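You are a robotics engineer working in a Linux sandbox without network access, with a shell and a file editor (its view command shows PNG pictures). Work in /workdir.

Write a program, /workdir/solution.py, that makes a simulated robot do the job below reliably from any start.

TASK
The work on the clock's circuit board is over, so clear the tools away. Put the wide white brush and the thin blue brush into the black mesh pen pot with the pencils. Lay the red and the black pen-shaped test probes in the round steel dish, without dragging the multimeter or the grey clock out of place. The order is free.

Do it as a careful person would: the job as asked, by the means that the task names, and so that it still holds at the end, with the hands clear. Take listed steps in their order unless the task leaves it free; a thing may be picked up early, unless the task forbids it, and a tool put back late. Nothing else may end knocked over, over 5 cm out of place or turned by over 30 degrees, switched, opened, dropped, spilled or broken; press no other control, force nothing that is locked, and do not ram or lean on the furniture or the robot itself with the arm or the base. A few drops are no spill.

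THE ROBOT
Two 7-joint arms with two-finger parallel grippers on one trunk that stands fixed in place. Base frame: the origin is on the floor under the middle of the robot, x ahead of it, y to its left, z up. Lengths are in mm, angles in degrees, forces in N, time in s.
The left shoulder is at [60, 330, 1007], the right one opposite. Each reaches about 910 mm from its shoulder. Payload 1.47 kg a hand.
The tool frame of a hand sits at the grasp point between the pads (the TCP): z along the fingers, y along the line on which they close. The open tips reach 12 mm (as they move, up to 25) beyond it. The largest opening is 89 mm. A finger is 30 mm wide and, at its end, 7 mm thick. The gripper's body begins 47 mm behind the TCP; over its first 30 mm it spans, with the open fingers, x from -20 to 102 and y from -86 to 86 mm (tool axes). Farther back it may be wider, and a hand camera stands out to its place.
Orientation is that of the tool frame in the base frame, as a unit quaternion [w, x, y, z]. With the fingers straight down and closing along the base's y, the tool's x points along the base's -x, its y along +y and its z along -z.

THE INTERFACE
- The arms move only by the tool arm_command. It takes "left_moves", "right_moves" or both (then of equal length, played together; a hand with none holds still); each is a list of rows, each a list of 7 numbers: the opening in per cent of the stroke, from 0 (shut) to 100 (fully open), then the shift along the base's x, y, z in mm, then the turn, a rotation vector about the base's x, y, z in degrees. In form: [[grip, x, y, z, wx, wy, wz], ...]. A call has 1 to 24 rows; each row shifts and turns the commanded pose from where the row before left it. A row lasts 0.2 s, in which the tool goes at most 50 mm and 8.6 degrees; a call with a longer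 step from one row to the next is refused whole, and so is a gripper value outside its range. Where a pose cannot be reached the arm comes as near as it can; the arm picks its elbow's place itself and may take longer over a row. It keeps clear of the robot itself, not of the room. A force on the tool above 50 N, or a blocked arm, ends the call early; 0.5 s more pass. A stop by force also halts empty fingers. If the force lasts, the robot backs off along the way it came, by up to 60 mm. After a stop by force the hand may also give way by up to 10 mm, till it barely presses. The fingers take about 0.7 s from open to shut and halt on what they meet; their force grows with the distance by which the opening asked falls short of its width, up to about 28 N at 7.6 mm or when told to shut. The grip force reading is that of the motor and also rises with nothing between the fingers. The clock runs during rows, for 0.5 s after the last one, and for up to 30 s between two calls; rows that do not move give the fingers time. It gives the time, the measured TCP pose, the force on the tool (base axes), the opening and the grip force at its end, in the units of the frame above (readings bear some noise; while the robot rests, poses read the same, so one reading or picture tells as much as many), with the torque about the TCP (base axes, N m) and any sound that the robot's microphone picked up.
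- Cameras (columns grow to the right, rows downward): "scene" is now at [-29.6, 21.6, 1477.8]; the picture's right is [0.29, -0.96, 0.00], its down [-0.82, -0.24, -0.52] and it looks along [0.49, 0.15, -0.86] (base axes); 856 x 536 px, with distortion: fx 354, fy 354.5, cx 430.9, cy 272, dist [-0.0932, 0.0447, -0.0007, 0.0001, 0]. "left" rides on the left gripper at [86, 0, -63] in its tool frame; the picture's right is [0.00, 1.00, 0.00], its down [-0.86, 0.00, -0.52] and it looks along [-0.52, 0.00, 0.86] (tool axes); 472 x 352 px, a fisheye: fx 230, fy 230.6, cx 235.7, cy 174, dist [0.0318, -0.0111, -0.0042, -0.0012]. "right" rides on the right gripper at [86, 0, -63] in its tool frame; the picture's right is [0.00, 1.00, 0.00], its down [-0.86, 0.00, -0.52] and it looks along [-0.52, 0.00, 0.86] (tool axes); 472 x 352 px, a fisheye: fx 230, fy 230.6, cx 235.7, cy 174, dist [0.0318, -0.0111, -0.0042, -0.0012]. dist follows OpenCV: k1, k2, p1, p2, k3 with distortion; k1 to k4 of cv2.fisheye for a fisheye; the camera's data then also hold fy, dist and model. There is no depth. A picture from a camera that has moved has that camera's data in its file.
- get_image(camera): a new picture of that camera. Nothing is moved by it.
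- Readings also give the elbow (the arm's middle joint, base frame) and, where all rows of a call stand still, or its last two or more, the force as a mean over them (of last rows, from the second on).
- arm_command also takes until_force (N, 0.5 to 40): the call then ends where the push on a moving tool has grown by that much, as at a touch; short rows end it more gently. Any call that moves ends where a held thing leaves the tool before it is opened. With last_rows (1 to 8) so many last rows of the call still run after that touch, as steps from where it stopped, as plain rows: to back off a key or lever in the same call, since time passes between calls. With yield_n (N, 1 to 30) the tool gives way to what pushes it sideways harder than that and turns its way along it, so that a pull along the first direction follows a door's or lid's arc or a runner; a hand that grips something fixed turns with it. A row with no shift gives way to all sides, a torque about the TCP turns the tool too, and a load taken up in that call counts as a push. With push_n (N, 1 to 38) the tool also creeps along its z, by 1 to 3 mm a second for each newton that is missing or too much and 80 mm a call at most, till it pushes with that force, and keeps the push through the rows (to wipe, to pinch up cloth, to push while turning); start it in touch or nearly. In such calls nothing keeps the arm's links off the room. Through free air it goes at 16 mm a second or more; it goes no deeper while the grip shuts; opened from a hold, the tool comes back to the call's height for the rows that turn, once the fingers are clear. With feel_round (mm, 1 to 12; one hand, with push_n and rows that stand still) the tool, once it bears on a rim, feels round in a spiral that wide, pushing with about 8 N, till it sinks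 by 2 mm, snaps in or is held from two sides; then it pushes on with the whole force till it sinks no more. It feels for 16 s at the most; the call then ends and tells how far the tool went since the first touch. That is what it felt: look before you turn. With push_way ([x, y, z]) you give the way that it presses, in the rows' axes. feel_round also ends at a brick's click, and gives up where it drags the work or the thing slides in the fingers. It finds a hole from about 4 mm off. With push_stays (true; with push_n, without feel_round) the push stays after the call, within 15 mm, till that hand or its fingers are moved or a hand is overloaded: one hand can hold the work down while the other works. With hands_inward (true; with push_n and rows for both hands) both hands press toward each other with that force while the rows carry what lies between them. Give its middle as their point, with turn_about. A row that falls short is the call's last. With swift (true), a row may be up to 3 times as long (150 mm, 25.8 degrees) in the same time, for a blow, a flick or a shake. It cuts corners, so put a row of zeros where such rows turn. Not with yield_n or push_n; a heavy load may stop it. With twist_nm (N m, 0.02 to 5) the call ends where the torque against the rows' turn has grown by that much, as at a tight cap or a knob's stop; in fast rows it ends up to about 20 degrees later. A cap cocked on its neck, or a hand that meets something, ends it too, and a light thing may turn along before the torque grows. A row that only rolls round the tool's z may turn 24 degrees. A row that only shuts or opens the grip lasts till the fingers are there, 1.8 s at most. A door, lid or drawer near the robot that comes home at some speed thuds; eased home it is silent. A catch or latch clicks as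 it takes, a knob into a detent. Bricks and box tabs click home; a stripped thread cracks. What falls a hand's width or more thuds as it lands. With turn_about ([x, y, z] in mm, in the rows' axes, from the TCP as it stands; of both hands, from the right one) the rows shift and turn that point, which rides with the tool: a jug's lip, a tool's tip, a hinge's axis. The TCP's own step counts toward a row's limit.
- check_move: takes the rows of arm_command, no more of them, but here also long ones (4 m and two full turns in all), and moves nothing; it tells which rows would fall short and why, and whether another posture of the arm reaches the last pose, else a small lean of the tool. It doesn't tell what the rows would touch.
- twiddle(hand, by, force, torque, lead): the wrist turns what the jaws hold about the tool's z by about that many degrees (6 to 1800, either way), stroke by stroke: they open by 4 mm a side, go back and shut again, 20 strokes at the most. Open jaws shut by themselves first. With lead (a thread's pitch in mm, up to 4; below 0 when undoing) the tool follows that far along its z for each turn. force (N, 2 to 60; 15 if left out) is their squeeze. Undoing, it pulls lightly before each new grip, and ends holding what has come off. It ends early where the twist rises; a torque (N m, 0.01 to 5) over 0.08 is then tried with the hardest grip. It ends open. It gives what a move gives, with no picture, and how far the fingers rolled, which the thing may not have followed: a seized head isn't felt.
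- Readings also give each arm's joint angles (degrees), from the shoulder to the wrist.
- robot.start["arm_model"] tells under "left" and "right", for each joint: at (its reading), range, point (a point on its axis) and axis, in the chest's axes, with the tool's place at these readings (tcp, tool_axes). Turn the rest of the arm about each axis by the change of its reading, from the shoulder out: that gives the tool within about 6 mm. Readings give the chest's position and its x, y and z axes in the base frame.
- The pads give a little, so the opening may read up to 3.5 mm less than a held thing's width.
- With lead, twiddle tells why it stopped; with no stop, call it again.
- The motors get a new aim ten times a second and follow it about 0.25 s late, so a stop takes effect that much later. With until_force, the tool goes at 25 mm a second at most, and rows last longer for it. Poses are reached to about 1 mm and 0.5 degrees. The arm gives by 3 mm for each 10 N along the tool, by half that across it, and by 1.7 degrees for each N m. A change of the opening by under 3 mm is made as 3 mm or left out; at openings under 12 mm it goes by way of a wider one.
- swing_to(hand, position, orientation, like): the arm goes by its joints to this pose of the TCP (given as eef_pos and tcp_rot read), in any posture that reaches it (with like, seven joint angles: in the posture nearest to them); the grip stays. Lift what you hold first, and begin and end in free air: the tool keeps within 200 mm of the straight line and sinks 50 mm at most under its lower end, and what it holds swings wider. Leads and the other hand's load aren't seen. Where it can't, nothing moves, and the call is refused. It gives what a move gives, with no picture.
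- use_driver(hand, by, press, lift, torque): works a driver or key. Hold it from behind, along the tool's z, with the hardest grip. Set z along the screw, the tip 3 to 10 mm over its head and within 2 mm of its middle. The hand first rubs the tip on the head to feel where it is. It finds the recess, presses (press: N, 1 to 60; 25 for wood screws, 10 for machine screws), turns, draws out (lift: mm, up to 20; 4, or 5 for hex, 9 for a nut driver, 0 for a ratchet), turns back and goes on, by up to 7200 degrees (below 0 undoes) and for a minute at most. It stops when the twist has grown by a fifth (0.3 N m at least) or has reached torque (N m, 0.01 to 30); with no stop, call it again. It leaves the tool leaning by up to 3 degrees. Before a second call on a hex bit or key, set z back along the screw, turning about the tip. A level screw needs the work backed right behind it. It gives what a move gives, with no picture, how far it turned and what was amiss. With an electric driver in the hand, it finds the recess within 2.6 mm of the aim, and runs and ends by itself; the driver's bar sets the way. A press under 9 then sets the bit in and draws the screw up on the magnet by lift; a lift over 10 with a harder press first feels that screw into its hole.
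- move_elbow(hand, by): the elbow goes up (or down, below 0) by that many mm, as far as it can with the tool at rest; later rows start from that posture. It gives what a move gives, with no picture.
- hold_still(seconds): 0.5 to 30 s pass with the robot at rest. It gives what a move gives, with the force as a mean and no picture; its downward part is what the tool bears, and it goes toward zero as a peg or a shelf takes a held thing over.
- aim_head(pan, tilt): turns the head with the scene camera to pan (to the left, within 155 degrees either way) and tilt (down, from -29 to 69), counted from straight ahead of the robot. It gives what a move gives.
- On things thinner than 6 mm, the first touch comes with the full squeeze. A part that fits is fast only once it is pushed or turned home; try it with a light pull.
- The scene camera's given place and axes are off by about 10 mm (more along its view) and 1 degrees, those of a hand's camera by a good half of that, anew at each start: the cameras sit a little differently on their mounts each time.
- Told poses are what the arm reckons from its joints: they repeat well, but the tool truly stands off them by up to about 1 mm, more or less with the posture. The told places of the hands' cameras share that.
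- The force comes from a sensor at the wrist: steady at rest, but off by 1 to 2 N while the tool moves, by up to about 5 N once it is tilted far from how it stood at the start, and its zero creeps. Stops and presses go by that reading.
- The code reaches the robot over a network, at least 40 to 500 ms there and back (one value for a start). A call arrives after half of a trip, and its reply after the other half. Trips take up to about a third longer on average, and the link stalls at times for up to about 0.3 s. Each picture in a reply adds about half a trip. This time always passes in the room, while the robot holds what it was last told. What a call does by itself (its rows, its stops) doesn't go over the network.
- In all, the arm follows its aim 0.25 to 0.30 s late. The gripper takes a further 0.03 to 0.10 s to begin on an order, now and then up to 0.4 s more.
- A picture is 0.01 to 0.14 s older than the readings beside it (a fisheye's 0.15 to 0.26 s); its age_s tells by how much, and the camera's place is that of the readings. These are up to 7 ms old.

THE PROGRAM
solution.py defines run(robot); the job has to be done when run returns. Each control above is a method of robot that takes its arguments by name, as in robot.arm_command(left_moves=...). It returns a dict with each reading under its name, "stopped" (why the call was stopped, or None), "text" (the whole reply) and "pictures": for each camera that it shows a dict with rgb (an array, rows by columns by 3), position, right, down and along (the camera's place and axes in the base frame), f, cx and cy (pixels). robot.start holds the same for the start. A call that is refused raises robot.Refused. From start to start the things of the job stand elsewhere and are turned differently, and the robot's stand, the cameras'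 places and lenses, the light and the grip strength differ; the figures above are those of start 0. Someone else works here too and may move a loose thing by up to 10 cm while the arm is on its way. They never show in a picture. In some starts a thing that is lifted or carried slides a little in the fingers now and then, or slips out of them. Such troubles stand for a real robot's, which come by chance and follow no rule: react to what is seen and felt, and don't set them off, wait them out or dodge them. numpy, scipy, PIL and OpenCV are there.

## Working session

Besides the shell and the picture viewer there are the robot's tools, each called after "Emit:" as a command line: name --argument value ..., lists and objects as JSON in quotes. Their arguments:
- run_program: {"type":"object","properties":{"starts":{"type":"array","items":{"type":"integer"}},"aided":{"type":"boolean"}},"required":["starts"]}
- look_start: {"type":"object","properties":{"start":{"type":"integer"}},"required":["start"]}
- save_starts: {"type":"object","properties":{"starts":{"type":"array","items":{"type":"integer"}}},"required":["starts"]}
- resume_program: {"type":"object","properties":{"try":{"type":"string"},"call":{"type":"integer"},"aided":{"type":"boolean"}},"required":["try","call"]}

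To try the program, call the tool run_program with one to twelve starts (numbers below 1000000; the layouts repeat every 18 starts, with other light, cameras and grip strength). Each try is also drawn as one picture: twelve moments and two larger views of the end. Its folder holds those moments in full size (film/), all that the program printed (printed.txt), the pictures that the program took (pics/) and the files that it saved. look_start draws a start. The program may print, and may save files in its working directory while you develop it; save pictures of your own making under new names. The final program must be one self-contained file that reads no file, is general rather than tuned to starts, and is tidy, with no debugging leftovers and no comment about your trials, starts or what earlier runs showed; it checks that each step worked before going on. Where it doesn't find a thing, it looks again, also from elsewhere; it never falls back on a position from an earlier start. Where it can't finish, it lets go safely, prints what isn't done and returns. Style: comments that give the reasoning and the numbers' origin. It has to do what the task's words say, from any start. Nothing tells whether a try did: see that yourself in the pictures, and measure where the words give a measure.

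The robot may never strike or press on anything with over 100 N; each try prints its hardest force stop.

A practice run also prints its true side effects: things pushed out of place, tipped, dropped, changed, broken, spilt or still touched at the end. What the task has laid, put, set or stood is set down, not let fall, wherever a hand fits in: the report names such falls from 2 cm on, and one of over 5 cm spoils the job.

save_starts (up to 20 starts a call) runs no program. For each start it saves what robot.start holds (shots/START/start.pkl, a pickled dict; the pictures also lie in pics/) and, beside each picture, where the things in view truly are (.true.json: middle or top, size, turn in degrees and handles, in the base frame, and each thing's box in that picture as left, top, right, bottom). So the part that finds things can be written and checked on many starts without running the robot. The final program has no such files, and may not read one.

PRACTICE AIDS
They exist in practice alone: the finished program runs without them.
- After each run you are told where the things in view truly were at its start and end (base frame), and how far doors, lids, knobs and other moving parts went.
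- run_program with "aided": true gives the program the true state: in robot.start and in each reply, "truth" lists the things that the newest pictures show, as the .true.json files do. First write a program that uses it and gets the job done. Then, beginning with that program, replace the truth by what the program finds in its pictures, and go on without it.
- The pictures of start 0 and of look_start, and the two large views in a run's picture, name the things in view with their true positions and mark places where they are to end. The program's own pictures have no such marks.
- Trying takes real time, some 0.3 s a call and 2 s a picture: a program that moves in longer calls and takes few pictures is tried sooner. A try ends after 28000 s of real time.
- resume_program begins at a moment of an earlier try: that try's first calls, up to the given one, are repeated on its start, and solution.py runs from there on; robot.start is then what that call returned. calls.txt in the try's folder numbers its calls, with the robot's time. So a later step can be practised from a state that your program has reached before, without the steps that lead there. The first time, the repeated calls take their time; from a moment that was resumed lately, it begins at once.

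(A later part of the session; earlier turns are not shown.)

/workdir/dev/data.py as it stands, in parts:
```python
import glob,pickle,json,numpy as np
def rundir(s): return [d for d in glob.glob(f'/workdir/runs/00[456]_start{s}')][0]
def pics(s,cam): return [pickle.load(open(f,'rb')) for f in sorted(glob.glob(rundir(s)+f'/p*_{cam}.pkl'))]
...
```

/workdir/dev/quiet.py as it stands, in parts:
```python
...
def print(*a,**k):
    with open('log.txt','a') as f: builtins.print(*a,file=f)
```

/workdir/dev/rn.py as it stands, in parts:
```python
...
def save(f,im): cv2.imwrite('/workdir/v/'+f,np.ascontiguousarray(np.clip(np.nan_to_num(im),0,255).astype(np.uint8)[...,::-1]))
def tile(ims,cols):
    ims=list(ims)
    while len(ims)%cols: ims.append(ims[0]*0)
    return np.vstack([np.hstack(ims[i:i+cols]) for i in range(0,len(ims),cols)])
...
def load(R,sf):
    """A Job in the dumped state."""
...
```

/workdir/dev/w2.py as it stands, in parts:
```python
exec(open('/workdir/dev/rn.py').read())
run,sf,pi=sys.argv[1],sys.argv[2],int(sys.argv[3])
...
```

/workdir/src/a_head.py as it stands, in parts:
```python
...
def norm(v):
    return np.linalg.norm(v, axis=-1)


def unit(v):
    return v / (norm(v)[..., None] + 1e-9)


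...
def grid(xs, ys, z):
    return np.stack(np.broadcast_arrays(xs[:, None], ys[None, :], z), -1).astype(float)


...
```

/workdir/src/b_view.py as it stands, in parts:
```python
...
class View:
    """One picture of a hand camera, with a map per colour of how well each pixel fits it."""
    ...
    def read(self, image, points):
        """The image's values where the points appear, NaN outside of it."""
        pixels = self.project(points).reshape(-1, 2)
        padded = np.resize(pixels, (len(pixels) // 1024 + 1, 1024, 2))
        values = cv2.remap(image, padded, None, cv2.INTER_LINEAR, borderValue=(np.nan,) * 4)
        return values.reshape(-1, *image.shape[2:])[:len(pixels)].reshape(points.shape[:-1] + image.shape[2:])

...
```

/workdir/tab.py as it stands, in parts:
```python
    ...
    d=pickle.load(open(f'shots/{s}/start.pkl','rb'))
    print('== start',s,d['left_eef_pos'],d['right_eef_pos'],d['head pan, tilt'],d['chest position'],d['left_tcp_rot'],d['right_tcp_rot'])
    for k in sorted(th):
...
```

```bash
cd /workdir; cat dev/rn.py dev/pg.py dev/lg.sh dev/ed.py; ls runs | tail -20; ls runs/013_start11
```

```text
import sys,glob,pickle,os,time,re; sys.path.insert(0,'/workdir/dev')
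for f in sorted(glob.glob('/workdir/src/[a-z]_*.py')): exec(compile(open(f).read(),f,'exec'))
np.set_printoptions(suppress=True,precision=2,linewidth=220)
def save(f,im): cv2.imwrite('/workdir/v/'+f,np.ascontiguousarray(np.clip(np.nan_to_num(im),0,255).astype(np.uint8)[...,::-1]))
def tile(ims,cols):
    ims=list(ims)
    while len(ims)%cols: ims.append(ims[0]*0)
    return np.vstack([np.hstack(ims[i:i+cols]) for i in range(0,len(ims),cols)])
def g3(m,a=255,b=0): return np.dstack([np.nan_to_num(m*a+b,nan=90),np.nan_to_num(m*a+b),np.nan_to_num(m*a+b)])
def st(s): return 'None' if s is None else f'{s.shape.name} {np.round(s.centre,1)} {np.round(s.axis*100).astype(int)} sc {s.score:.2f}'
class Run:
    def __init__(s,name):
        s.d=glob.glob(f'/workdir/runs/{name}*')[0] if '_' not in name else f'/workdir/runs/{name}'
        s.files=sorted(glob.glob(s.d+'/p[0-9]*.pkl')); s.log=open(s.d+'/log.txt').read()
        s.floor=float(re.search(r'survey floor ([\d.]+)',s.log).group(1)); s.pal={}; s.mount={}
        s.nsurvey=len(re.findall(r'look p',s.log[:s.log.index('survey floor')]))
        for h in('right','left'):
            mine=[i for i,f in enumerate(s.files) if h in f]; later=[i for i in mine if i>=s.nsurvey]
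            s.mount[h]=s.p(later[0])['mount'] if later else np.zeros(6)
            V=[s.raw(i) for i in mine if i<s.nsurvey]
            s.pal[h]=Palette(V,grid(np.arange(490,800,3),np.arange(-260,580,3),s.floor).reshape(-1,3))
    def p(s,i): return pickle.load(open(s.files[i],'rb'))
    def raw(s,i):
        p=s.p(i); t=p['state'];h=p['cam']; q=t[h+'_tcp_rot']
        v=View(p,np.array(t[h+'_eef_pos']),Rotation.from_quat([*q[1:],q[0]]).as_matrix(),t[h+'_finger_gap']); v.remount(s.mount[h]); return v
    def v(s,i):
        v=s.raw(i); v.classify(s.pal[v.picture['cam']]); return v
    def truth(s,i,name): return [t for t in s.p(i)['truth'] if name in t['name']]
def crop(v,im,c,half=60,sc=3):
    u=v.project(np.array(c,float)); M=np.float32([[sc,0,half*sc-u[0]*sc],[0,sc,half*sc-u[1]*sc]])
    return cv2.warpAffine(np.nan_to_num(im).astype(np.float32),M,(int(2*half*sc),)*2,flags=cv2.INTER_CUBIC)

class FakeRobot:
    def __init__(s,start): s.start=pickle.load(open(f'/workdir/shots/{start%18}/start.pkl','rb'))
def load(R,sf):
    """A Job in the dumped state."""
    start=int(re.search(r'start(\d+)',R.d).group(1)); J=Job(FakeRobot(start)); S=pickle.load(open(R.d+'/'+sf,'rb'))
    J.desk.__dict__.update(S['desk']); J.desk.field=None
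    by={s.name:s for s in (*HANDLING,*PENCILS)}
    J.desk.sticks={by[k]:Stick(by[k],*v,0.8) for k,v in S['sticks'].items()}
    for h,a in S['arms'].items():
        held=a.pop('held'); J.arms[h].__dict__.update(a); J.arms[h].held=held and Stick(by[held[0]],*held[1:])
    return J
# usage: pg.py run scale cols gamma n...   (tiles brightened pkl pictures into v/a.png)
import sys,glob,pickle,cv2,numpy as np
run,sc,cols,gm=sys.argv[1],float(sys.argv[2]),int(sys.argv[3]),float(sys.argv[4]); ims=[]
for n in sys.argv[5:]:
    p=pickle.load(open(glob.glob(f'/workdir/runs/{run}/p{int(n):03d}_*')[0],'rb'))
    im=np.uint8(255*(p['rgb']/255.)**gm); im=cv2.resize(im,None,fx=sc,fy=sc,interpolation=cv2.INTER_CUBIC)[...,::-1].copy()
    cv2.putText(im,n,(4,16),0,.55,(0,255,255),2); ims.append(im)
while len(ims)%cols: ims.append(ims[0]*0)
cv2.imwrite('/workdir/v/a.png',np.vstack([np.hstack(ims[i:i+cols]) for i in range(0,len(ims),cols)]))
#!/bin/bash
# lg.sh run from to [width]
awk -v a=$2 -v b=$3 '$1+0>=a && $1+0<=b' /workdir/runs/$1/log.txt | grep -v "look p.*\]  (" | sed -E 's/ \([0-9]+s\)$//; s/ +/ /g; s/\[ /[/g; s/stopped in row [0-9]+ \((left|right) hand\)://; s/yellow pencil.*//; s/ q \[[^]]*\]//' | cut -c1-${4:-170}
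def sub(f,a,b):
    f='/workdir/'+f; s=open(f).read(); assert s.count(a)==1,(f,a,s.count(a)); open(f,'w').write(s.replace(a,b))
def between(f,a,b,new):
    f='/workdir/'+f; s=open(f).read(); assert s.count(a)==1,(f,a,s.count(a)); i=s.index(a); j=s.index(b,i+1) if b else len(s); open(f,'w').write(s[:i]+new+s[j:])
006_start17
007_start0
008_start0
009_start1
009_start2
009_start3
009_start4
009_start5
009_start6
010_start10
010_start7
010_start8
010_start9
011_start1
011_start7
012_start0
013_start10
013_start11
013_start12
013_start8
calls.txt
film.png
log.txt
p000_right.pkl
p001_right.pkl
p002_right.pkl
p003_right.pkl
p004_right.pkl
p005_right.pkl
p006_left.pkl
p007_left.pkl
p008_left.pkl
p009_left.pkl
p010_left.pkl
p011_left.pkl
p012_left.pkl
p013_left.pkl
p014_left.pkl
p015_left.pkl
p016_left.pkl
p017_left.pkl
p018_left.pkl
p019_left.pkl
p020_left.pkl
p021_left.pkl
p022_left.pkl
p023_left.pkl
p024_left.pkl
p025_left.pkl
p026_left.pkl
p027_left.pkl
p028_left.pkl
p029_left.pkl
p030_left.pkl
p031_left.pkl
p032_left.pkl
p033_left.pkl
p034_left.pkl
p035_left.pkl
p036_left.pkl
p037_left.pkl
p038_left.pkl
p039_right.pkl
p040_right.pkl
p041_right.pkl
p042_right.pkl
p043_right.pkl
p044_right.pkl
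p045_left.pkl
p046_right.pkl
p047_right.pkl
p048_right.pkl
p049_right.pkl
p050_right.pkl
p051_right.pkl
p052_left.pkl
p053_right.pkl
p054_right.pkl
p055_right.pkl
p056_right.pkl
p057_right.pkl
p058_right.pkl
p059_left.pkl
p060_right.pkl
p061_right.pkl
p062_right.pkl
p063_right.pkl
p064_right.pkl
p065_right.pkl
p066_right.pkl
p067_right.pkl
p068_right.pkl
p069_right.pkl
p070_right.pkl
p071_right.pkl
p072_left.pkl
p073_left.pkl
p074_left.pkl
p075_left.pkl
p076_left.pkl
p077_left.pkl
p078_right.pkl
p079_right.pkl
p080_right.pkl
p081_right.pkl
p082_right.pkl
p083_right.pkl
p084_left.pkl
p085_left.pkl
p086_left.pkl
p087_left.pkl
p088_left.pkl
p089_left.pkl
p090_right.pkl
p091_right.pkl
p092_right.pkl
p093_right.pkl
p094_right.pkl
p095_right.pkl
p096_left.pkl
p097_left.pkl
p098_right.pkl
p099_right.pkl
p100_right.pkl
printed.txt
s0109.pkl
s0139.pkl
s0215.pkl
s0252.pkl
s0265.pkl
s0286.pkl
s0324.pkl
s0383.pkl
s0412.pkl
s0435.pkl
s0477.pkl
s0506.pkl
s0528.pkl
s0569.pkl
s0598.pkl
s0619.pkl
s0864.pkl
s0893.pkl
solution.py
```

```bash
cd /workdir; dev/lg.sh 013_start11 170 700 230 | grep -v "follow\|find_home" | cut -c1-230 | head -150
```

```text
 178 find_stick black probe [455.9 385.3 805.7] [72 -13 68] sc 0.91 home False
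 198 find_stick black probe [636. 447.5 774.9] [83 55 -1] sc 0.51 home True
 215 find_stick red probe [658.2 272.8 758.5] [5 -100 0] sc 0.84 home False
 215 choose_grip left dish grip 4 gap 22 s -22 [657.2 294.8 778. ] z [0. 0. -100.] x [5. -100. 0.]
 226 jaws left [656.7 293.9 967.2] gap 22.1 F [0.2, 0.0, -0.5] 
 232 seen red probe [656.9 274.7 758.5] [3 -100 0] sc 0.86 apart 2.7
 237 feel to [656.2 294.7 798. ] left [657. 294.4 797.3] gap 22.1 F [0.0, 0.0, -0.4] 
 238 seen red probe [656.9 273.3 758.5] [4 -100 0] sc 0.80 apart 0.7
 241 feel to [656. 294.7 784. ] left [656. 294. 783.8] gap 22.1 F [0.1, 0.0, -0.4] 
 242 feel to [656. 294.7 772. ] left [656.9 294.8 781.2] gap 22.1 F [0.0, -0.3, 0.4]  the force on th
 250 jaws left [658.1 294.9 780.6] gap 9.7 F [1.1, 0.1, 3.8] 
 252 pick_up held [22.1 0. 22.1] [100. 0. -0.]
 259 carry clear 44 elbow [229.1, 336.9, 1252.0]
 260 look p029 left cam [682.5 502.2 930.3] test p[623, 473, 833]y30t23 test p[642, 451, 774]y34t14 multim[545, 300, 768]y159t2
 265 feel SETBACK the red probe slipped out of the fingers
 265 lower SETBACK the red probe slipped out of the fingers
 265 PRINT Setback: the red probe slipped out of the fingers.
 274 look p030 left cam [687.2 352.4 1048.5] test p[655, 435, 791]y-13t172 steel [639, 470, 774]y-89t0 test p[650, 462, 773]y32t22 multim[579, 375, 792]y140t24
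 280 look p031 left cam [518.8 429.5 1039. ] test p[655, 435, 790]y-13t172
 286 find_stick black probe [643.4 460.7 774.2] [87 49 -2] sc 0.33 home True
 286 find_stick red probe [654.1 435.5 791.3] [96 -22 15] sc 0.79 home False
 286 choose_grip left dish grip 59 gap 15 s 4 [655.8 436.3 807.4] z [26. -13. -96.] x [94. -21. 28.]
 305 jaws left [614.4 476.4 965.6] gap 14.7 F [0.1, 0.1, -0.4] 
 309 seen red probe [653.8 435.5 791.3] [96 -23 15] sc 0.84 apart 0.3
 314 feel to [655.7 436.1 827.4] left [655.3 436.4 826.9] gap 14.7 F [0.2, 0.2, -0.3] 
 316 seen red probe [655.5 434.2 791.6] [97 -21 15] sc 0.44 apart 2.7
 319 feel to [655.5 435.3 813.4] left [655.6 435.3 813.8] gap 14.7 F [0.0, 0.0, 0.0] 
 320 feel to [655.5 435.3 807.4] left [656.2 435.4 807.5] gap 14.7 F [0.2, 0.2, -0.4] 
 322 jaws left [656.2 435.4 807.7] gap 12.9 F [0.1, 0.2, -0.3] 
 324 pick_up held [-6.6 0. 15.2] [99. 0. 14.]
 328 carry clear 44 elbow [235.1, 355.8, 1246.1]
 330 look p035 left cam [701.2 528.6 935.9] test p[628, 492, 831]y29t177 test p[650, 462, 773]y32t23
 336 feel to [631.2 493.3 802.4] left [630.9 493.6 802.8] gap 12.9 F [0.2, 0.1, 0.0] 
 338 feel to [631.2 493.3 773.4] left [631.2 493.4 794.1] gap 12.9 F [0.4, 0.1, 0.4]  the force on the
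 338 lower True cost 20 z [12. 7. -99.] x [86. 50. 14.] off [-0. 0.1 5.7] red probe [627.3 491.2 778.2] [87 50 0] sc 0.00
 339 jaws left [631.2 493.5 794.1] gap 26.0 F [0.1, 0.2, -0.2] 
 346 look p036 left cam [693.5 353.2 1038.3] test p[629, 492, 781]y29t153 test p[650, 463, 773]y33t22
 356 find_stick black probe [628.2 501.9 784.7] [-86 -50 -12] sc 0.33 home True
 356 find_stick red probe [624.7 489.8 783. ] [86 47 -19] sc 0.76 home True
 383 find_stick blue brush [558.9 -130.6 756. ] [94 -34 0] sc 0.83 home False
 383 choose_grip right pot grip 0 gap 19 s 50 [605.9 -147.8 778. ] z [0. 0. -100.] x [-94. 34. 0.]
 392 jaws right [522.9 -103.2 963.7] gap 18.9 F [-0.1, -0.3, 0.2] 
 397 seen blue brush [558.9 -130.4 756. ] [94 -35 0] sc 0.88 apart 0.8
 402 feel to [605.8 -147.9 798. ] right [605.8 -147.9 796.7] gap 18.9 F [-0.1, -0.2, 0.3] 
 403 seen blue brush [559.3 -130.2 756. ] [94 -35 0] sc 0.78 apart 0.4
 406 feel to [605.9 -147.6 784. ] right [606.1 -147.7 784.3] gap 18.9 F [-0.2, -0.2, 0.5] 
 408 feel to [605.9 -147.6 772. ] right [605.9 -147.6 778.2] gap 18.9 F [-0.2, -0.3, 1.1]  th
 411 jaws right [606.7 -147.4 777.9] gap 6.0 F [-0.6, -1.3, 4.7] 
 413 pick_up held [50.7 0. 21.7] [-100. 0. 0.]
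 424 carry clear 44 elbow [73.0, -330.0, 1303.9]
 425 look p044 right cam [540.5 -278.1 944.8] fine b[625, -297, 984]y-114t96
 430 seen blue brush [622.5 -301.6 1011.9] [-6 -17 98] sc 0.77 apart 3.0
 430 seen blue brush [625.2 -296.5 984.5] [-7 -15 99] sc 0.65 apart 2.0
 430 see_in_hand [22.7 0.3 21.2] [-100. -2. 1.] world blue brush [622.5 -301.6 1011.9] [-6 -17 98] sc 0.00
 436 PRINT Setback: no way to put the blue brush in its place.
 446 carry clear 44 elbow [211.9, -285.0, 1259.1]
 451 feel to [580.1 -137.9 791.5] right [579.6 -137.6 790.1] gap 5.3 F [0.1, -0.1, 0.6] 
 453 feel to [580.1 -137.9 762.5] right [579.8 -137.6 779. ] gap 5.3 F [0.1, -0.1, 0.7]  the 
 453 lower True cost 22 z [1. -0. -100.] x [-94. 33. -1.] off [-0.3 0.3 1.5] blue brush [558.7 -129.8 757.5] [94 -34 0] sc 0.00
 455 jaws right [579.7 -137.5 779. ] gap 18.9 F [0.0, -0.2, 0.3] 
 466 look p046 right cam [626.9 -216.6 1032.4] fine b[532, -120, 756]y-19t30
 478 find_stick blue brush [533.1 -119.4 755.3] [94 -33 0] sc 0.76 home False
 478 choose_grip right pot grip 0 gap 19 s 54 [584.1 -137.4 778. ] z [-0. 0. -100.] x [-94. 33. 0.]
 486 jaws right [523.8 -102.8 963.6] gap 19.1 F [-0.2, -0.2, 0.4] 
 491 seen blue brush [533.8 -119.5 755.3] [94 -33 0] sc 0.80 apart 0.8
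 496 feel to [584.2 -137.1 798. ] right [583.4 -137.8 797.2] gap 19.1 F [-0.1, -0.2, 0.5] 
 497 seen blue brush [533.7 -119.2 755.3] [94 -34 0] sc 0.71 apart 1.4
 500 feel to [584. -137.4 784. ] right [583.7 -137.8 783.2] gap 19.1 F [-0.3, -0.3, 0.5] 
 502 feel to [584. -137.4 772. ] right [584.1 -137.4 778.5] gap 19.1 F [-0.2, -0.3, 0.7]  th
 504 jaws right [584.9 -136.8 777.9] gap 6.0 F [0.3, 0.2, 4.7] 
 507 pick_up held [54.6 0. 22.8] [-100. 0. 0.]
 517 carry clear 44 elbow [65.9, -333.1, 1305.1]
 518 look p051 right cam [530.6 -269.7 946.5] fine b[615, -288, 984]y-127t90
 524 look p052 left cam [723.2 -19.7 1115.1] fine b[615, -287, 984]y-127t90
 524 seen blue brush [611.9 -289.9 1015. ] [-7 -10 99] sc 0.80 apart 5.3
 524 seen blue brush [615.6 -287.2 984.9] [-10 -12 99] sc 0.57 apart 1.7
 524 see_in_hand [24.1 2. 21.8] [-100. 3. 3.] world blue brush [611.9 -289.9 1015. ] [-7 -10 99] sc 0.00
 528 PRINT Setback: no way to put the blue brush in its place.
 539 carry clear 44 elbow [190.1, -276.0, 1269.1]
 543 feel to [554.4 -129.7 791.6] right [554. -131.7 791.3] gap 6.0 F [-0.3, -0.1, 0.4] 
 546 feel to [554.4 -129.7 762.6] right [554.5 -130.4 779.3] gap 6.0 F [-0.4, -0.2, 0.7]  the
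 546 lower True cost 21 z [2. -0. -100.] x [-93. 37. -2.] off [0.1 -0.7 1.7] blue brush [533.4 -119.6 756.9] [94 -34 0] sc 0.00
 547 jaws right [554.5 -130.5 779.4] gap 18.9 F [-0.3, 0.0, 0.6] 
 559 look p053 right cam [605.3 -203.8 1031.9] fine b[504, -110, 756]y-22t30
 570 find_stick blue brush [503.7 -109.1 756. ] [93 -37 0] sc 0.67 home False
 570 choose_grip right pot grip 0 gap 19 s 54 [553.8 -129.3 778. ] z [0. 0. -100.] x [-93. 37. 0.]
 578 jaws right [495.8 -93.9 962.9] gap 18.4 F [-0.3, 0.0, 0.3] 
 582 seen blue brush [505. -109.5 756. ] [93 -38 0] sc 0.73 apart 1.5
 588 feel to [553.8 -129.4 798. ] right [553.8 -129.1 797.2] gap 18.4 F [-0.2, 0.0, 0.4] 
 589 seen blue brush [506.8 -109.8 756. ] [92 -39 0] sc 0.70 apart 3.5
 592 feel to [553.6 -129.7 784. ] right [553.3 -130.4 784.1] gap 18.4 F [-0.5, -0.1, 0.5] 
 594 feel to [553.6 -129.7 772. ] right [553. -130. 778.3] gap 18.4 F [-0.1, 0.1, 0.9]  the
 596 jaws right [553.8 -131. 777.9] gap 6.0 F [-1.6, -2.0, 5.8] 
 598 pick_up held [54.7 0. 21.8] [-100. 0. 0.]
 608 carry clear 44 elbow [76.0, -335.0, 1303.9]
 609 look p058 right cam [549. -285.1 952.6] fine b[636, -304, 985]y-99t85
 615 look p059 left cam [723.1 -19.5 1115.9] fine b[636, -303, 985]y-99t85
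 615 seen blue brush [635.1 -307. 1015. ] [-1 -15 99] sc 0.77 apart 2.9
 615 seen blue brush [635.9 -302.4 984. ] [-2 -15 99] sc 0.66 apart 1.9
 615 see_in_hand [23.4 1.3 21.7] [-100. 1. 1.] world blue brush [635.1 -307. 1015. ] [-1 -15 99] sc 0.00
 620 PRINT Setback: no way to put the blue brush in its place.
 630 carry clear 44 elbow [172.1, -276.9, 1278.0]
 635 feel to [524.5 -119.2 791.9] right [522.7 -119. 790.6] gap 6.0 F [-0.4, 0.2, 0.7] 
 637 feel to [524.5 -119.2 762.9] right [523.6 -119.6 778. ] gap 6.0 F [-0.3, 0.0, 0.8]  the 
 637 lower True cost 20 z [1. 0. -100.] x [-91. 40. -1.] off [-0.9 -0.4 0.1] blue brush [503.1 -108.8 756. ] [92 -40 0] sc 0.00
 639 jaws right [523.6 -119.5 778.4] gap 18.9 F [-0.4, 0.5, 1.6] 
 650 look p060 right cam [578.4 -189.3 1032.2] fine b[470, -114, 51]y166t144
 661 find_stick blue brush [629.3 98.9 809.4] [-13 -80 59] sc 0.41 home False
 681 find_stick None blue brush
 700 find_stick None blue brush
```

```bash
cd /workdir; python dev/pg.py 013_start11 1.5 2 0.6 24 25 27 28 29 30; grep -n "p02[4-9]\|p030" runs/013_start11/log.txt | cut -c1-260; awk '$1>=240 && $1<=266' runs/013_start11/log.txt | cut -c1-220
```

```text
62:  204 look p024 left cam [ 669.8  153.4 1039.2]  (2s)
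63:  210 look p025 left cam [ 545.3  284.6 1041.6]  (3s)
64:  215 look p026 left cam [ 700.6  374.8 1040.5]  (2s)
69:  232 look p027 left cam [654.5 204.5 938.6]  (2s)
73:  238 look p028 left cam [653.8 204.3 872.7]  (2s)
83:  260 look p029 left cam [682.5 502.2 930.3] test p[623, 473, 833]y30t23 test p[642, 451, 774]y34t14 multim[545, 300, 768]y159t2 (15s)
89:  274 look p030 left cam [ 687.2  352.4 1048.5] test p[655, 435, 791]y-13t172 steel [639, 470, 774]y-89t0 test p[650, 462, 773]y32t22 multim[579, 375, 792]y140t24 (10s)
  240 follow left [655.5 295.2 797.3] q [  2  35   1  96  -1  48 -83] gap 22.1 F [0.0, 0.0, -0.4]   (1s)
  241 feel to [656.  294.7 784. ] left [656.  294.  783.8] q [  2  37   1  96  -1  46 -83] gap 22.1 F [0.1, 0.0, -0.4]   (4s)
  242 feel to [656.  294.7 772. ] left [656.9 294.8 781.2] q [  2  37   1  96  -1  46 -83] gap 22.1 F [0.0, -0.3, 0.4] stopped in row 4 (left hand): the force on th (10s)
  250 jaws left [658.1 294.9 780.6] q [  2  37   1  95  -1  46 -83] gap 9.7 F [1.1, 0.1, 3.8]   (40s)
  252 follow left [611.3 294.3 862.2] q [  1  22   2 105  -1  52 -83] gap 9.2 F [0.2, 0.3, -0.5]   (24s)
  252 pick_up held [22.1  0.  22.1] [100.   0.  -0.] (108s)
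  259 follow left [602.1 461.8 855.2] q [  3  24 -19 104  10  52   9] gap 9.2 F [0.0, -0.3, -0.5]   (67s)
  259 carry clear 44 elbow [229.1, 336.9, 1252.0] (71s)
  260 look p029 left cam [682.5 502.2 930.3] test p[623, 473, 833]y30t23 test p[642, 451, 774]y34t14 multim[545, 300, 768]y159t2 (15s)
  260 find_home dish True [629.  460.1 753. ] sc 0.91 n1  (0s)
  263 follow left [603.7 460.6 855. ] q [  3  25 -19 104  10  52   9] gap 9.2 F [0.2, -0.2, -0.5]   (19s)
  265 feel SETBACK the red probe slipped out of the fingers
  265 lower SETBACK the red probe slipped out of the fingers
  265 PRINT Setback: the red probe slipped out of the fingers.
```

View /workdir/v/a.png

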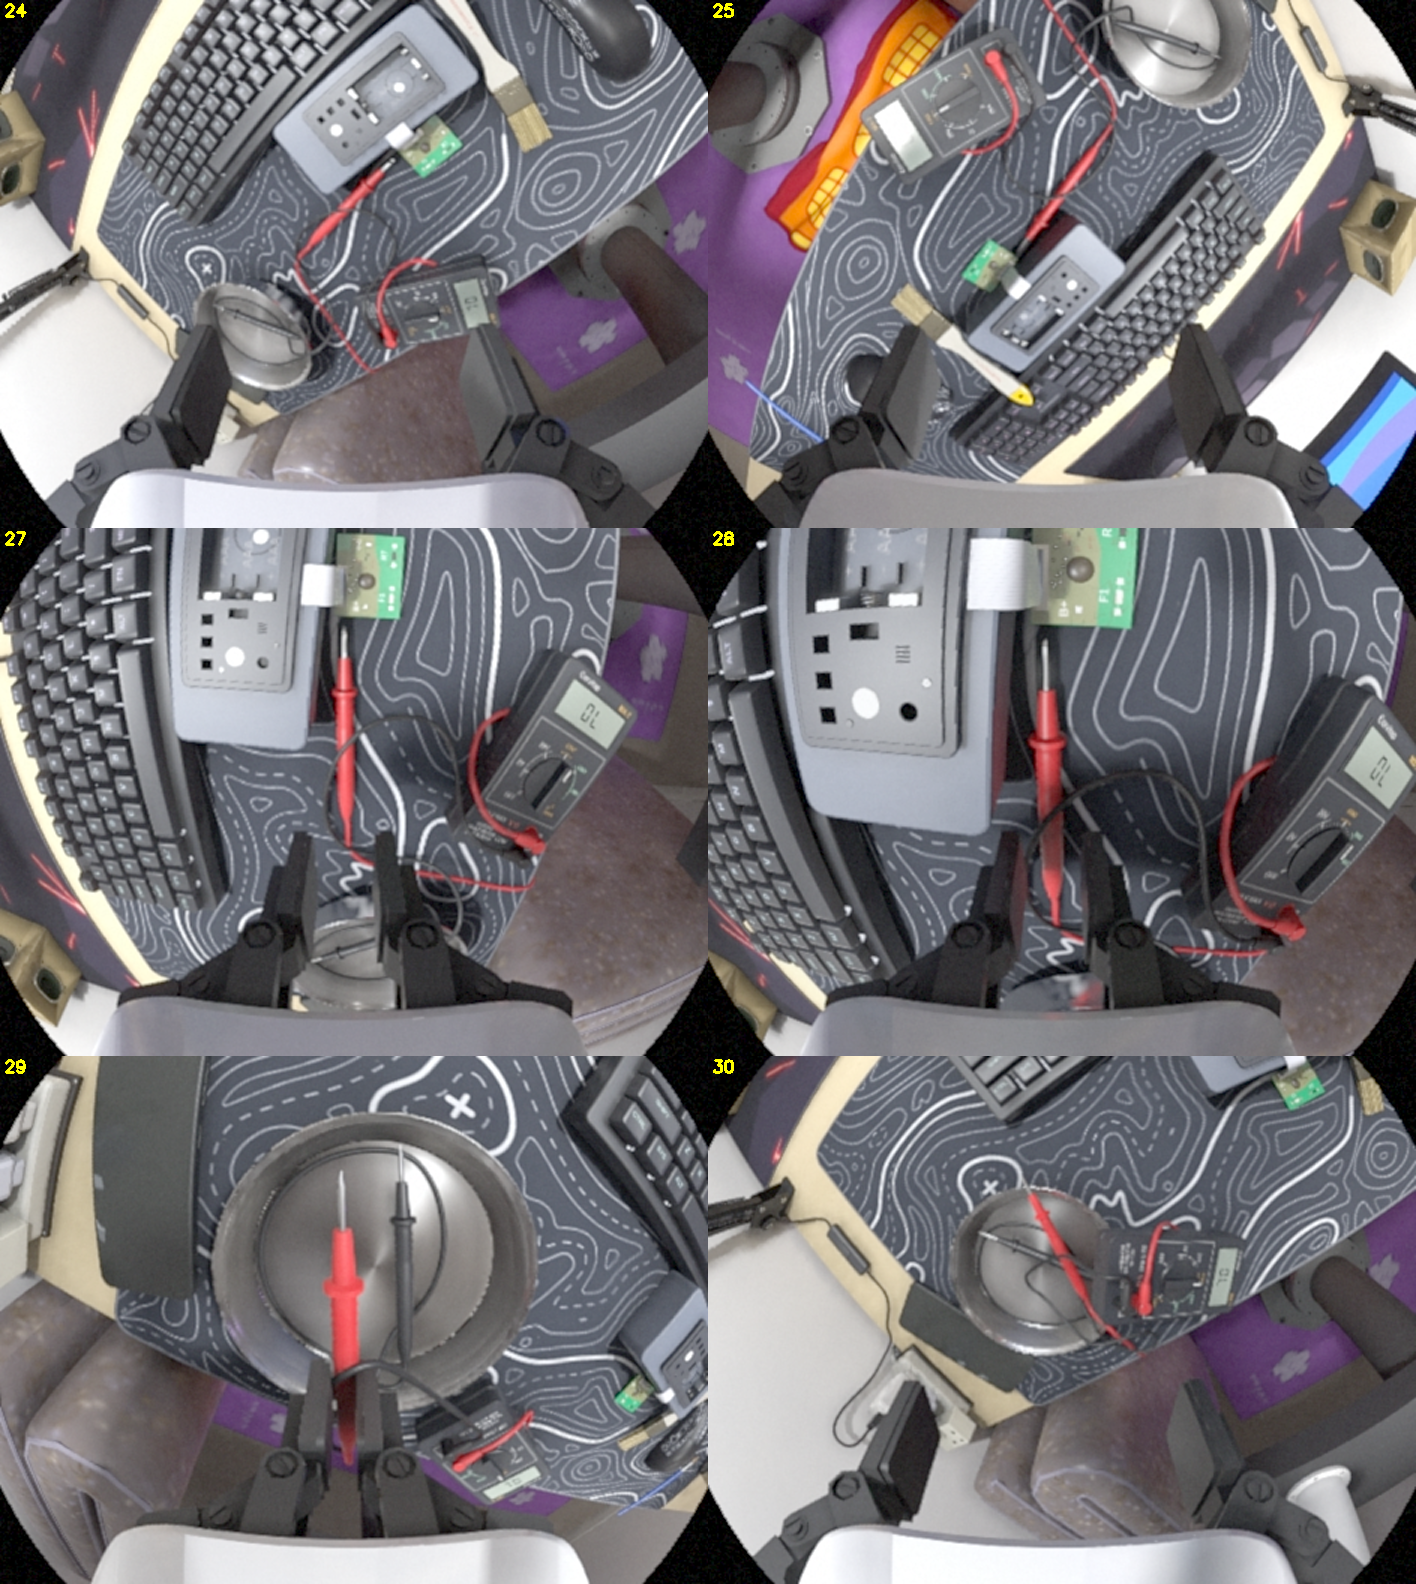

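```bash
cd /workdir; ls runs; cat > dev/x1.py <<'EOF'
exec(open('/workdir/dev/rn.py').read())
# orthophotos of the initial state of each layout round the probes
ims=[]
for s in range(18):
    d=sorted(glob.glob(f'/workdir/runs/00[456]_start{s}'))[-1]
    fs=sorted(glob.glob(d+'/p*.pkl'))
    P=[pickle.load(open(f,'rb')) for f in fs]
    P=[p for p in P if p.get('cam')=='left']
    T={}
    for p in P:
        for t in p['truth']: T.setdefault(t['name']+str(t['centre']),t)
    probes=[t for t in T.values() if 'probe' in t['name']]
    clock=[t for t in T.values() if 'clock' in t['name']][0]
    c=np.array(clock['centre'],float)+[-65,160,0]
    best=min(P,key=lambda p:norm(p['position'][:2]-c[:2]))
    v=View(best,np.zeros(3),np.eye(3),80)
    pl=grid(c[0]+np.arange(150,-150,-0.7),c[1]+np.arange(200,-170,-0.7),758)
    im=255*(np.nan_to_num(v.read(v.rgb,pl))/255)**0.55
    im=np.ascontiguousarray(im); cv2.putText(im,str(s),(4,20),0,.7,(255,255,0),2); ims.append(im)
save('a.png',tile(ims[:9],3)); save('b.png',tile(ims[9:],3))
EOF
python dev/x1.py
```

```text
002_start0
003_start0
004_start1
004_start5
005_start0
005_start2
005_start3
005_start4
005_start6
005_start7
005_start8
005_start9
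006_start10
006_start11
006_start12
006_start13
006_start14
006_start15
006_start16
006_start17
007_start0
008_start0
009_start1
009_start2
009_start3
009_start4
009_start5
009_start6
010_start10
010_start7
010_start8
010_start9
011_start1
011_start7
012_start0
013_start10
013_start11
013_start12
013_start8
```

View /workdir/v/a.png

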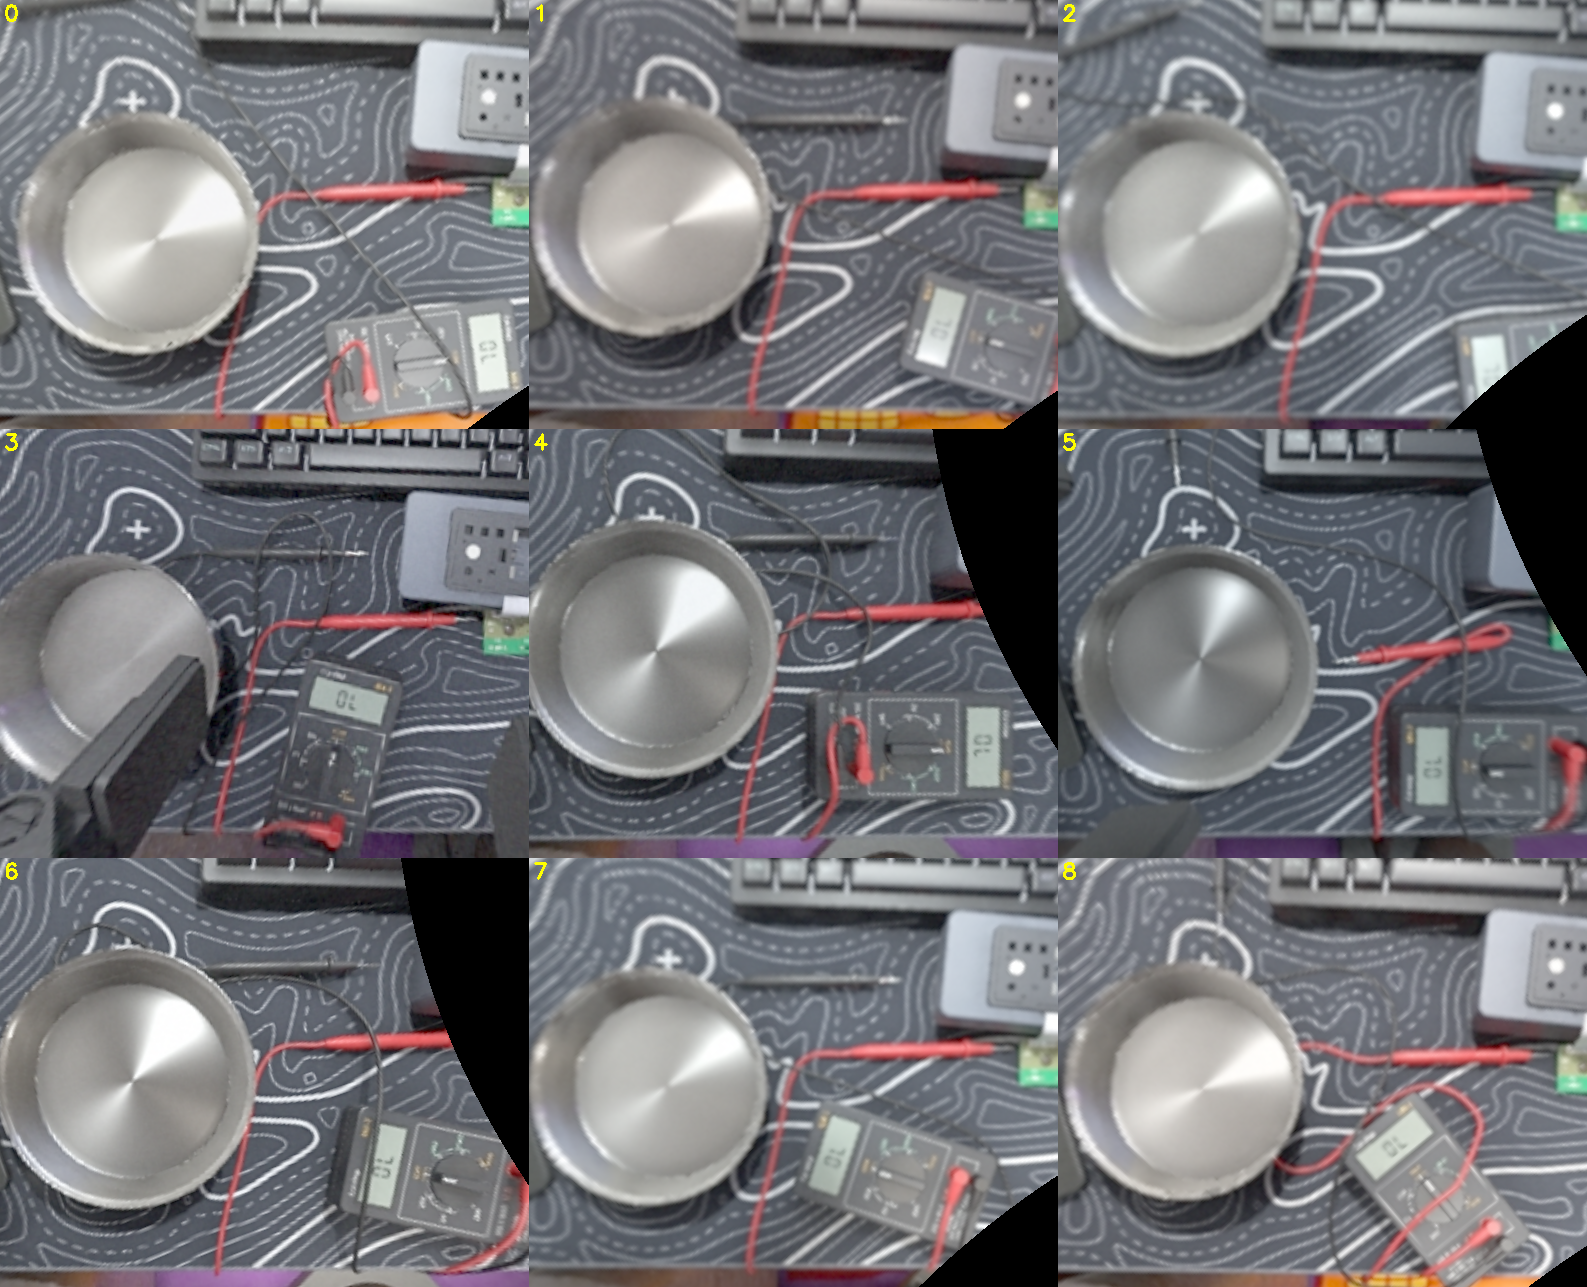

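View /workdir/v/b.png

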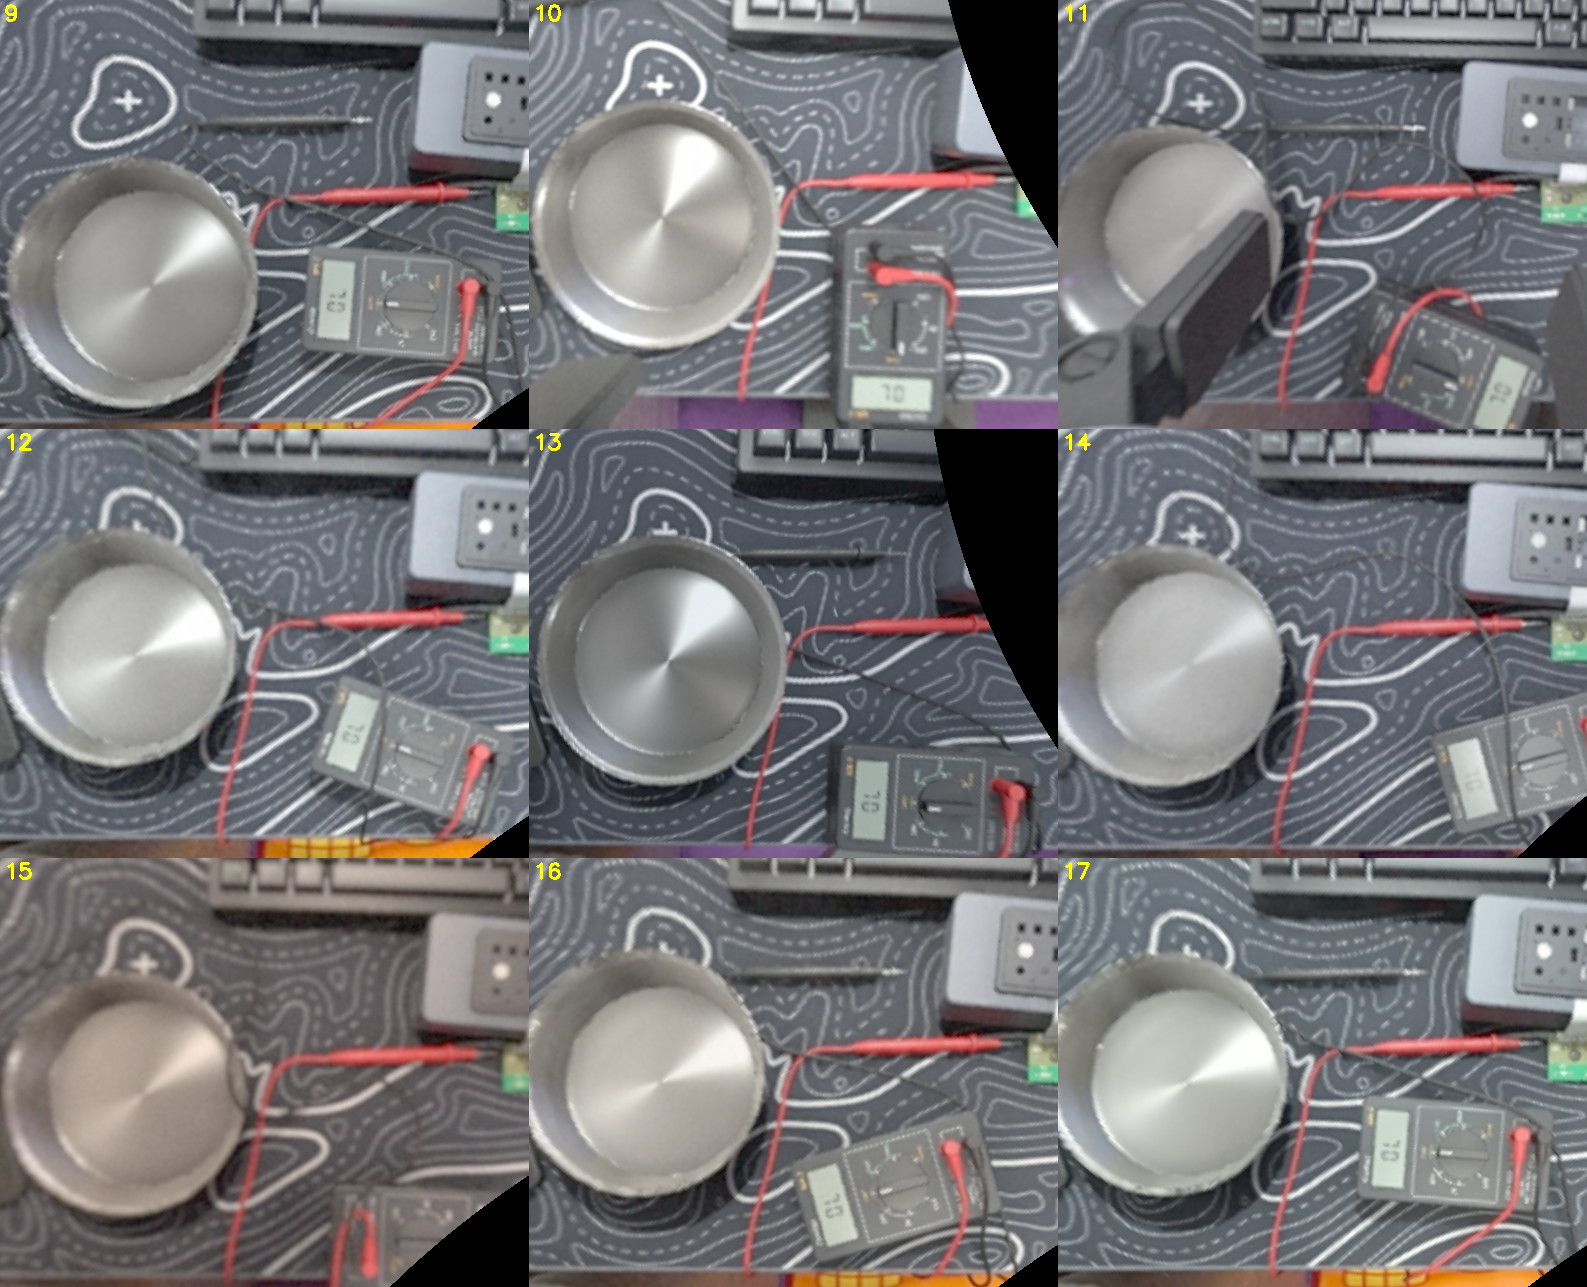

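```bash
cd /workdir; cat > dev/x2.py <<'EOF'
exec(open('/workdir/dev/rn.py').read())
# close-ups just before each probe grip
cases=[]
for name in sorted(os.listdir('/workdir/runs')):
    if name<'008': continue
    d='/workdir/runs/'+name
    if not os.path.exists(d+'/log.txt'): continue
    L=open(d+'/log.txt').read().split('\n')
    for i,l in enumerate(L):
        m=re.search(r'seen (red|black) probe \[ *([-\d.]+) +([-\d.]+) +([-\d.]+) *\] \[ *(-?\d+) +(-?\d+) +(-?\d+)\]',l)
        if m:
            pic=[int(x) for x in re.findall(r'look p(\d+)',' '.join(L[max(0,i-2):i]))]
            if pic: cases.append((name,m.group(1),pic[-1],np.array(m.groups()[1:4],float),unit(np.array(m.groups()[4:],float)),int(l.split()[0])))
pickle.dump(cases,open('/tmp/probe_cases.pkl','wb'))
for c in cases: print(c[0],c[1],c[2],c[3],c[5],end=' | ')
EOF
python dev/x2.py
```

```text
008_start0 black 15 [739.7 513.7 758.1] 117 | 008_start0 black 16 [739.9 514.1 758.1] 123 | 008_start0 red 24 [606.6 273.3 758.1] 202 | 008_start0 red 25 [606.2 274.1 758.1] 208 | 009_start1 black 15 [655.8 352.  758.8] 107 | 009_start1 black 16 [655.8 353.9 758.8] 112 | 009_start1 red 24 [606.6 271.4 758.8] 184 | 009_start1 red 25 [606.5 272.4 758.8] 190 | 009_start2 black 15 [671.2 510.8 758.2] 111 | 009_start2 black 16 [670.8 512.1 758.2] 117 | 009_start2 red 24 [555.8 272.2 758.2] 190 | 009_start2 red 25 [555.9 271.9 758.2] 195 | 009_start3 black 15 [707.2 366.1 758.4] 125 | 009_start3 black 19 [707.  350.7 758.4] 159 | 009_start3 black 20 [704.4 351.8 758.4] 166 | 009_start3 black 24 [704.7 339.4 758.4] 215 | 009_start3 black 25 [707.4 342.8 758.4] 221 | 009_start3 red 36 [656.4 272.  758.4] 325 | 009_start3 red 37 [656.1 273.3 758.4] 332 | 009_start3 red 48 [604.4 230.4 758.4] 434 | 009_start3 red 49 [602.1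 229.2 758.4] 441 | 009_start4 black 15 [706.2 401.  758.5] 110 | 009_start4 black 16 [704.7 402.  758.5] 116 | 009_start4 red 24 [657.3 322.3 758.5] 189 | 009_start4 red 25 [657.1 323.6 758.5] 194 | 009_start5 black 15 [755.4 529.9 758.6] 116 | 009_start5 black 16 [754.9 529.7 758.6] 122 | 009_start5 red 27 [583.8 359.8 758.6] 210 | 009_start5 red 28 [583.8 360.2 758.6] 216 | 009_start6 black 15 [703.5 399.6 757.8] 117 | 009_start6 black 16 [702.7 399.1 757.8] 123 | 009_start6 red 24 [655.4 321.5 757.8] 198 | 009_start6 red 25 [655.1 321.  757.8] 205 | 010_start10 black 15 [731.  587.5 757.8] 126 | 010_start10 black 16 [731.3 587.9 757.8] 133 | 010_start10 black 17 [574.8 492.7 830.8] 150 | 010_start10 red 24 [606.6 323.5 757.8] 214 | 010_start10 red 31 [606.3 323.7 757.8] 274 | 010_start10 red 32 [606.4 322.8 757.8] 280 | 010_start10 red 39 [606.5 323.1 757.8] 337 | 010_start10 red 49 [606.5 323.5 757.8] 417 | 010_start10 red 56 [606.1 322.9 757.8] 478 | 010_start10 red 57 [606.3 323.4 757.8] 485 | 010_start10 red 64 [606.3 322.5 757.8] 542 | 010_start10 red 65 [606.1 322.3 757.8] 549 | 010_start10 red 78 [606.2 322.9 757.8] 658 | 010_start10 red 79 [606.2 321.9 757.8] 665 | 010_start10 red 92 [606.2 322.1 757.8] 773 | 010_start10 red 93 [606.1 321.5 757.8] 780 | 010_start7 black 15 [603.7 347.7 759.5] 127 | 010_start7 black 16 [603.5 349.5 759.5] 134 | 010_start7 black 17 [518.1 437.1 833.6] 153 | 010_start7 black 18 [524.2 468.6 833.1] 164 | 010_start7 black 19 [545.6 452.3 834. ] 178 | 010_start7 red 26 [554.4 274.8 759.5] 243 | 010_start7 red 27 [554.2 275.1 759.5] 249 | 010_start7 red 28 [522.9 467.4 833.8] 268 | 010_start8 black 15 [750.3 453.1 758.9] 128 | 010_start8 black 16 [740.4 452.  758.9] 135 | 010_start8 black 17 [568.6 435.8 833.1] 156 | 010_start8 black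 18 [551.8 448.2 833. ] 168 | 010_start8 black 19 [593.  455.  832.3] 179 | 010_start8 black 20 [598.4 447.2 832.3] 191 | 010_start8 black 24 [613.3 462.1 791.3] 235 | 010_start8 black 28 [614.  461.2 791.5] 271 | 010_start8 black 32 [613.7 460.6 791.5] 306 | 010_start8 black 36 [614.1 461.6 791.4] 343 | 010_start8 black 40 [613.3 461.  791.6] 379 | 010_start8 black 44 [613.9 462.6 791.8] 415 | 010_start8 black 48 [614.1 460.7 791.1] 456 | 010_start8 black 52 [613.7 460.7 791.8] 492 | 010_start8 red 56 [605.8 272.9 758.9] 530 | 010_start8 red 57 [605.2 273.4 758.9] 536 | 010_start8 red 58 [574.6 473.  832.5] 554 | 010_start9 black 15 [656.4 353.1 758.7] 118 | 010_start9 black 16 [656.3 350.2 758.7] 124 | 010_start9 black 17 [555.2 432.2 833. ] 141 | 010_start9 black 18 [539.4 455.7 831.8] 151 | 010_start9 black 19 [545.7 428.7 832.1] 161 | 010_start9 red 26 [607.  271.5 758.7] 219 | 010_start9 red 27 [606.7 270.3 758.7] 224 | 010_start9 red 28 [547.1 456.4 832.8] 239 | 013_start10 black 15 [730.7 586.9 758.1] 124 | 013_start10 black 16 [731.  587.4 758.1] 131 | 013_start10 red 24 [606.8 323.1 758.1] 218 | 013_start10 red 25 [606.3 323.3 758.1] 225 | 013_start11 black 15 [700.8 351.  758.5] 124 | 013_start11 black 16 [700.8 351.8 758.5] 130 | 013_start11 red 27 [656.9 274.7 758.5] 232 | 013_start11 red 28 [656.9 273.3 758.5] 238 | 013_start11 red 33 [653.8 435.5 791.3] 309 | 013_start11 red 34 [655.5 434.2 791.6] 316 | 013_start12 black 15 [767.5 503.6 758.3] 134 | 013_start12 black 16 [767.7 504.  758.3] 141 | 013_start12 red 24 [606.2 272.9 758.3] 229 | 013_start12 red 25 [605.8 270.5 758.3] 236 | 013_start12 black 31 [562.4 469.4 824.9] 318 | 013_start8 black 15 [747.  452.7 758.8] 129 | 013_start8 black 16 [737.  452.3 758.8] 136 | 013_start8 red 24 [606.  273.2 758.8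] 232 | 013_start8 red 25 [605.8 273.7 758.8] 239 | 
```

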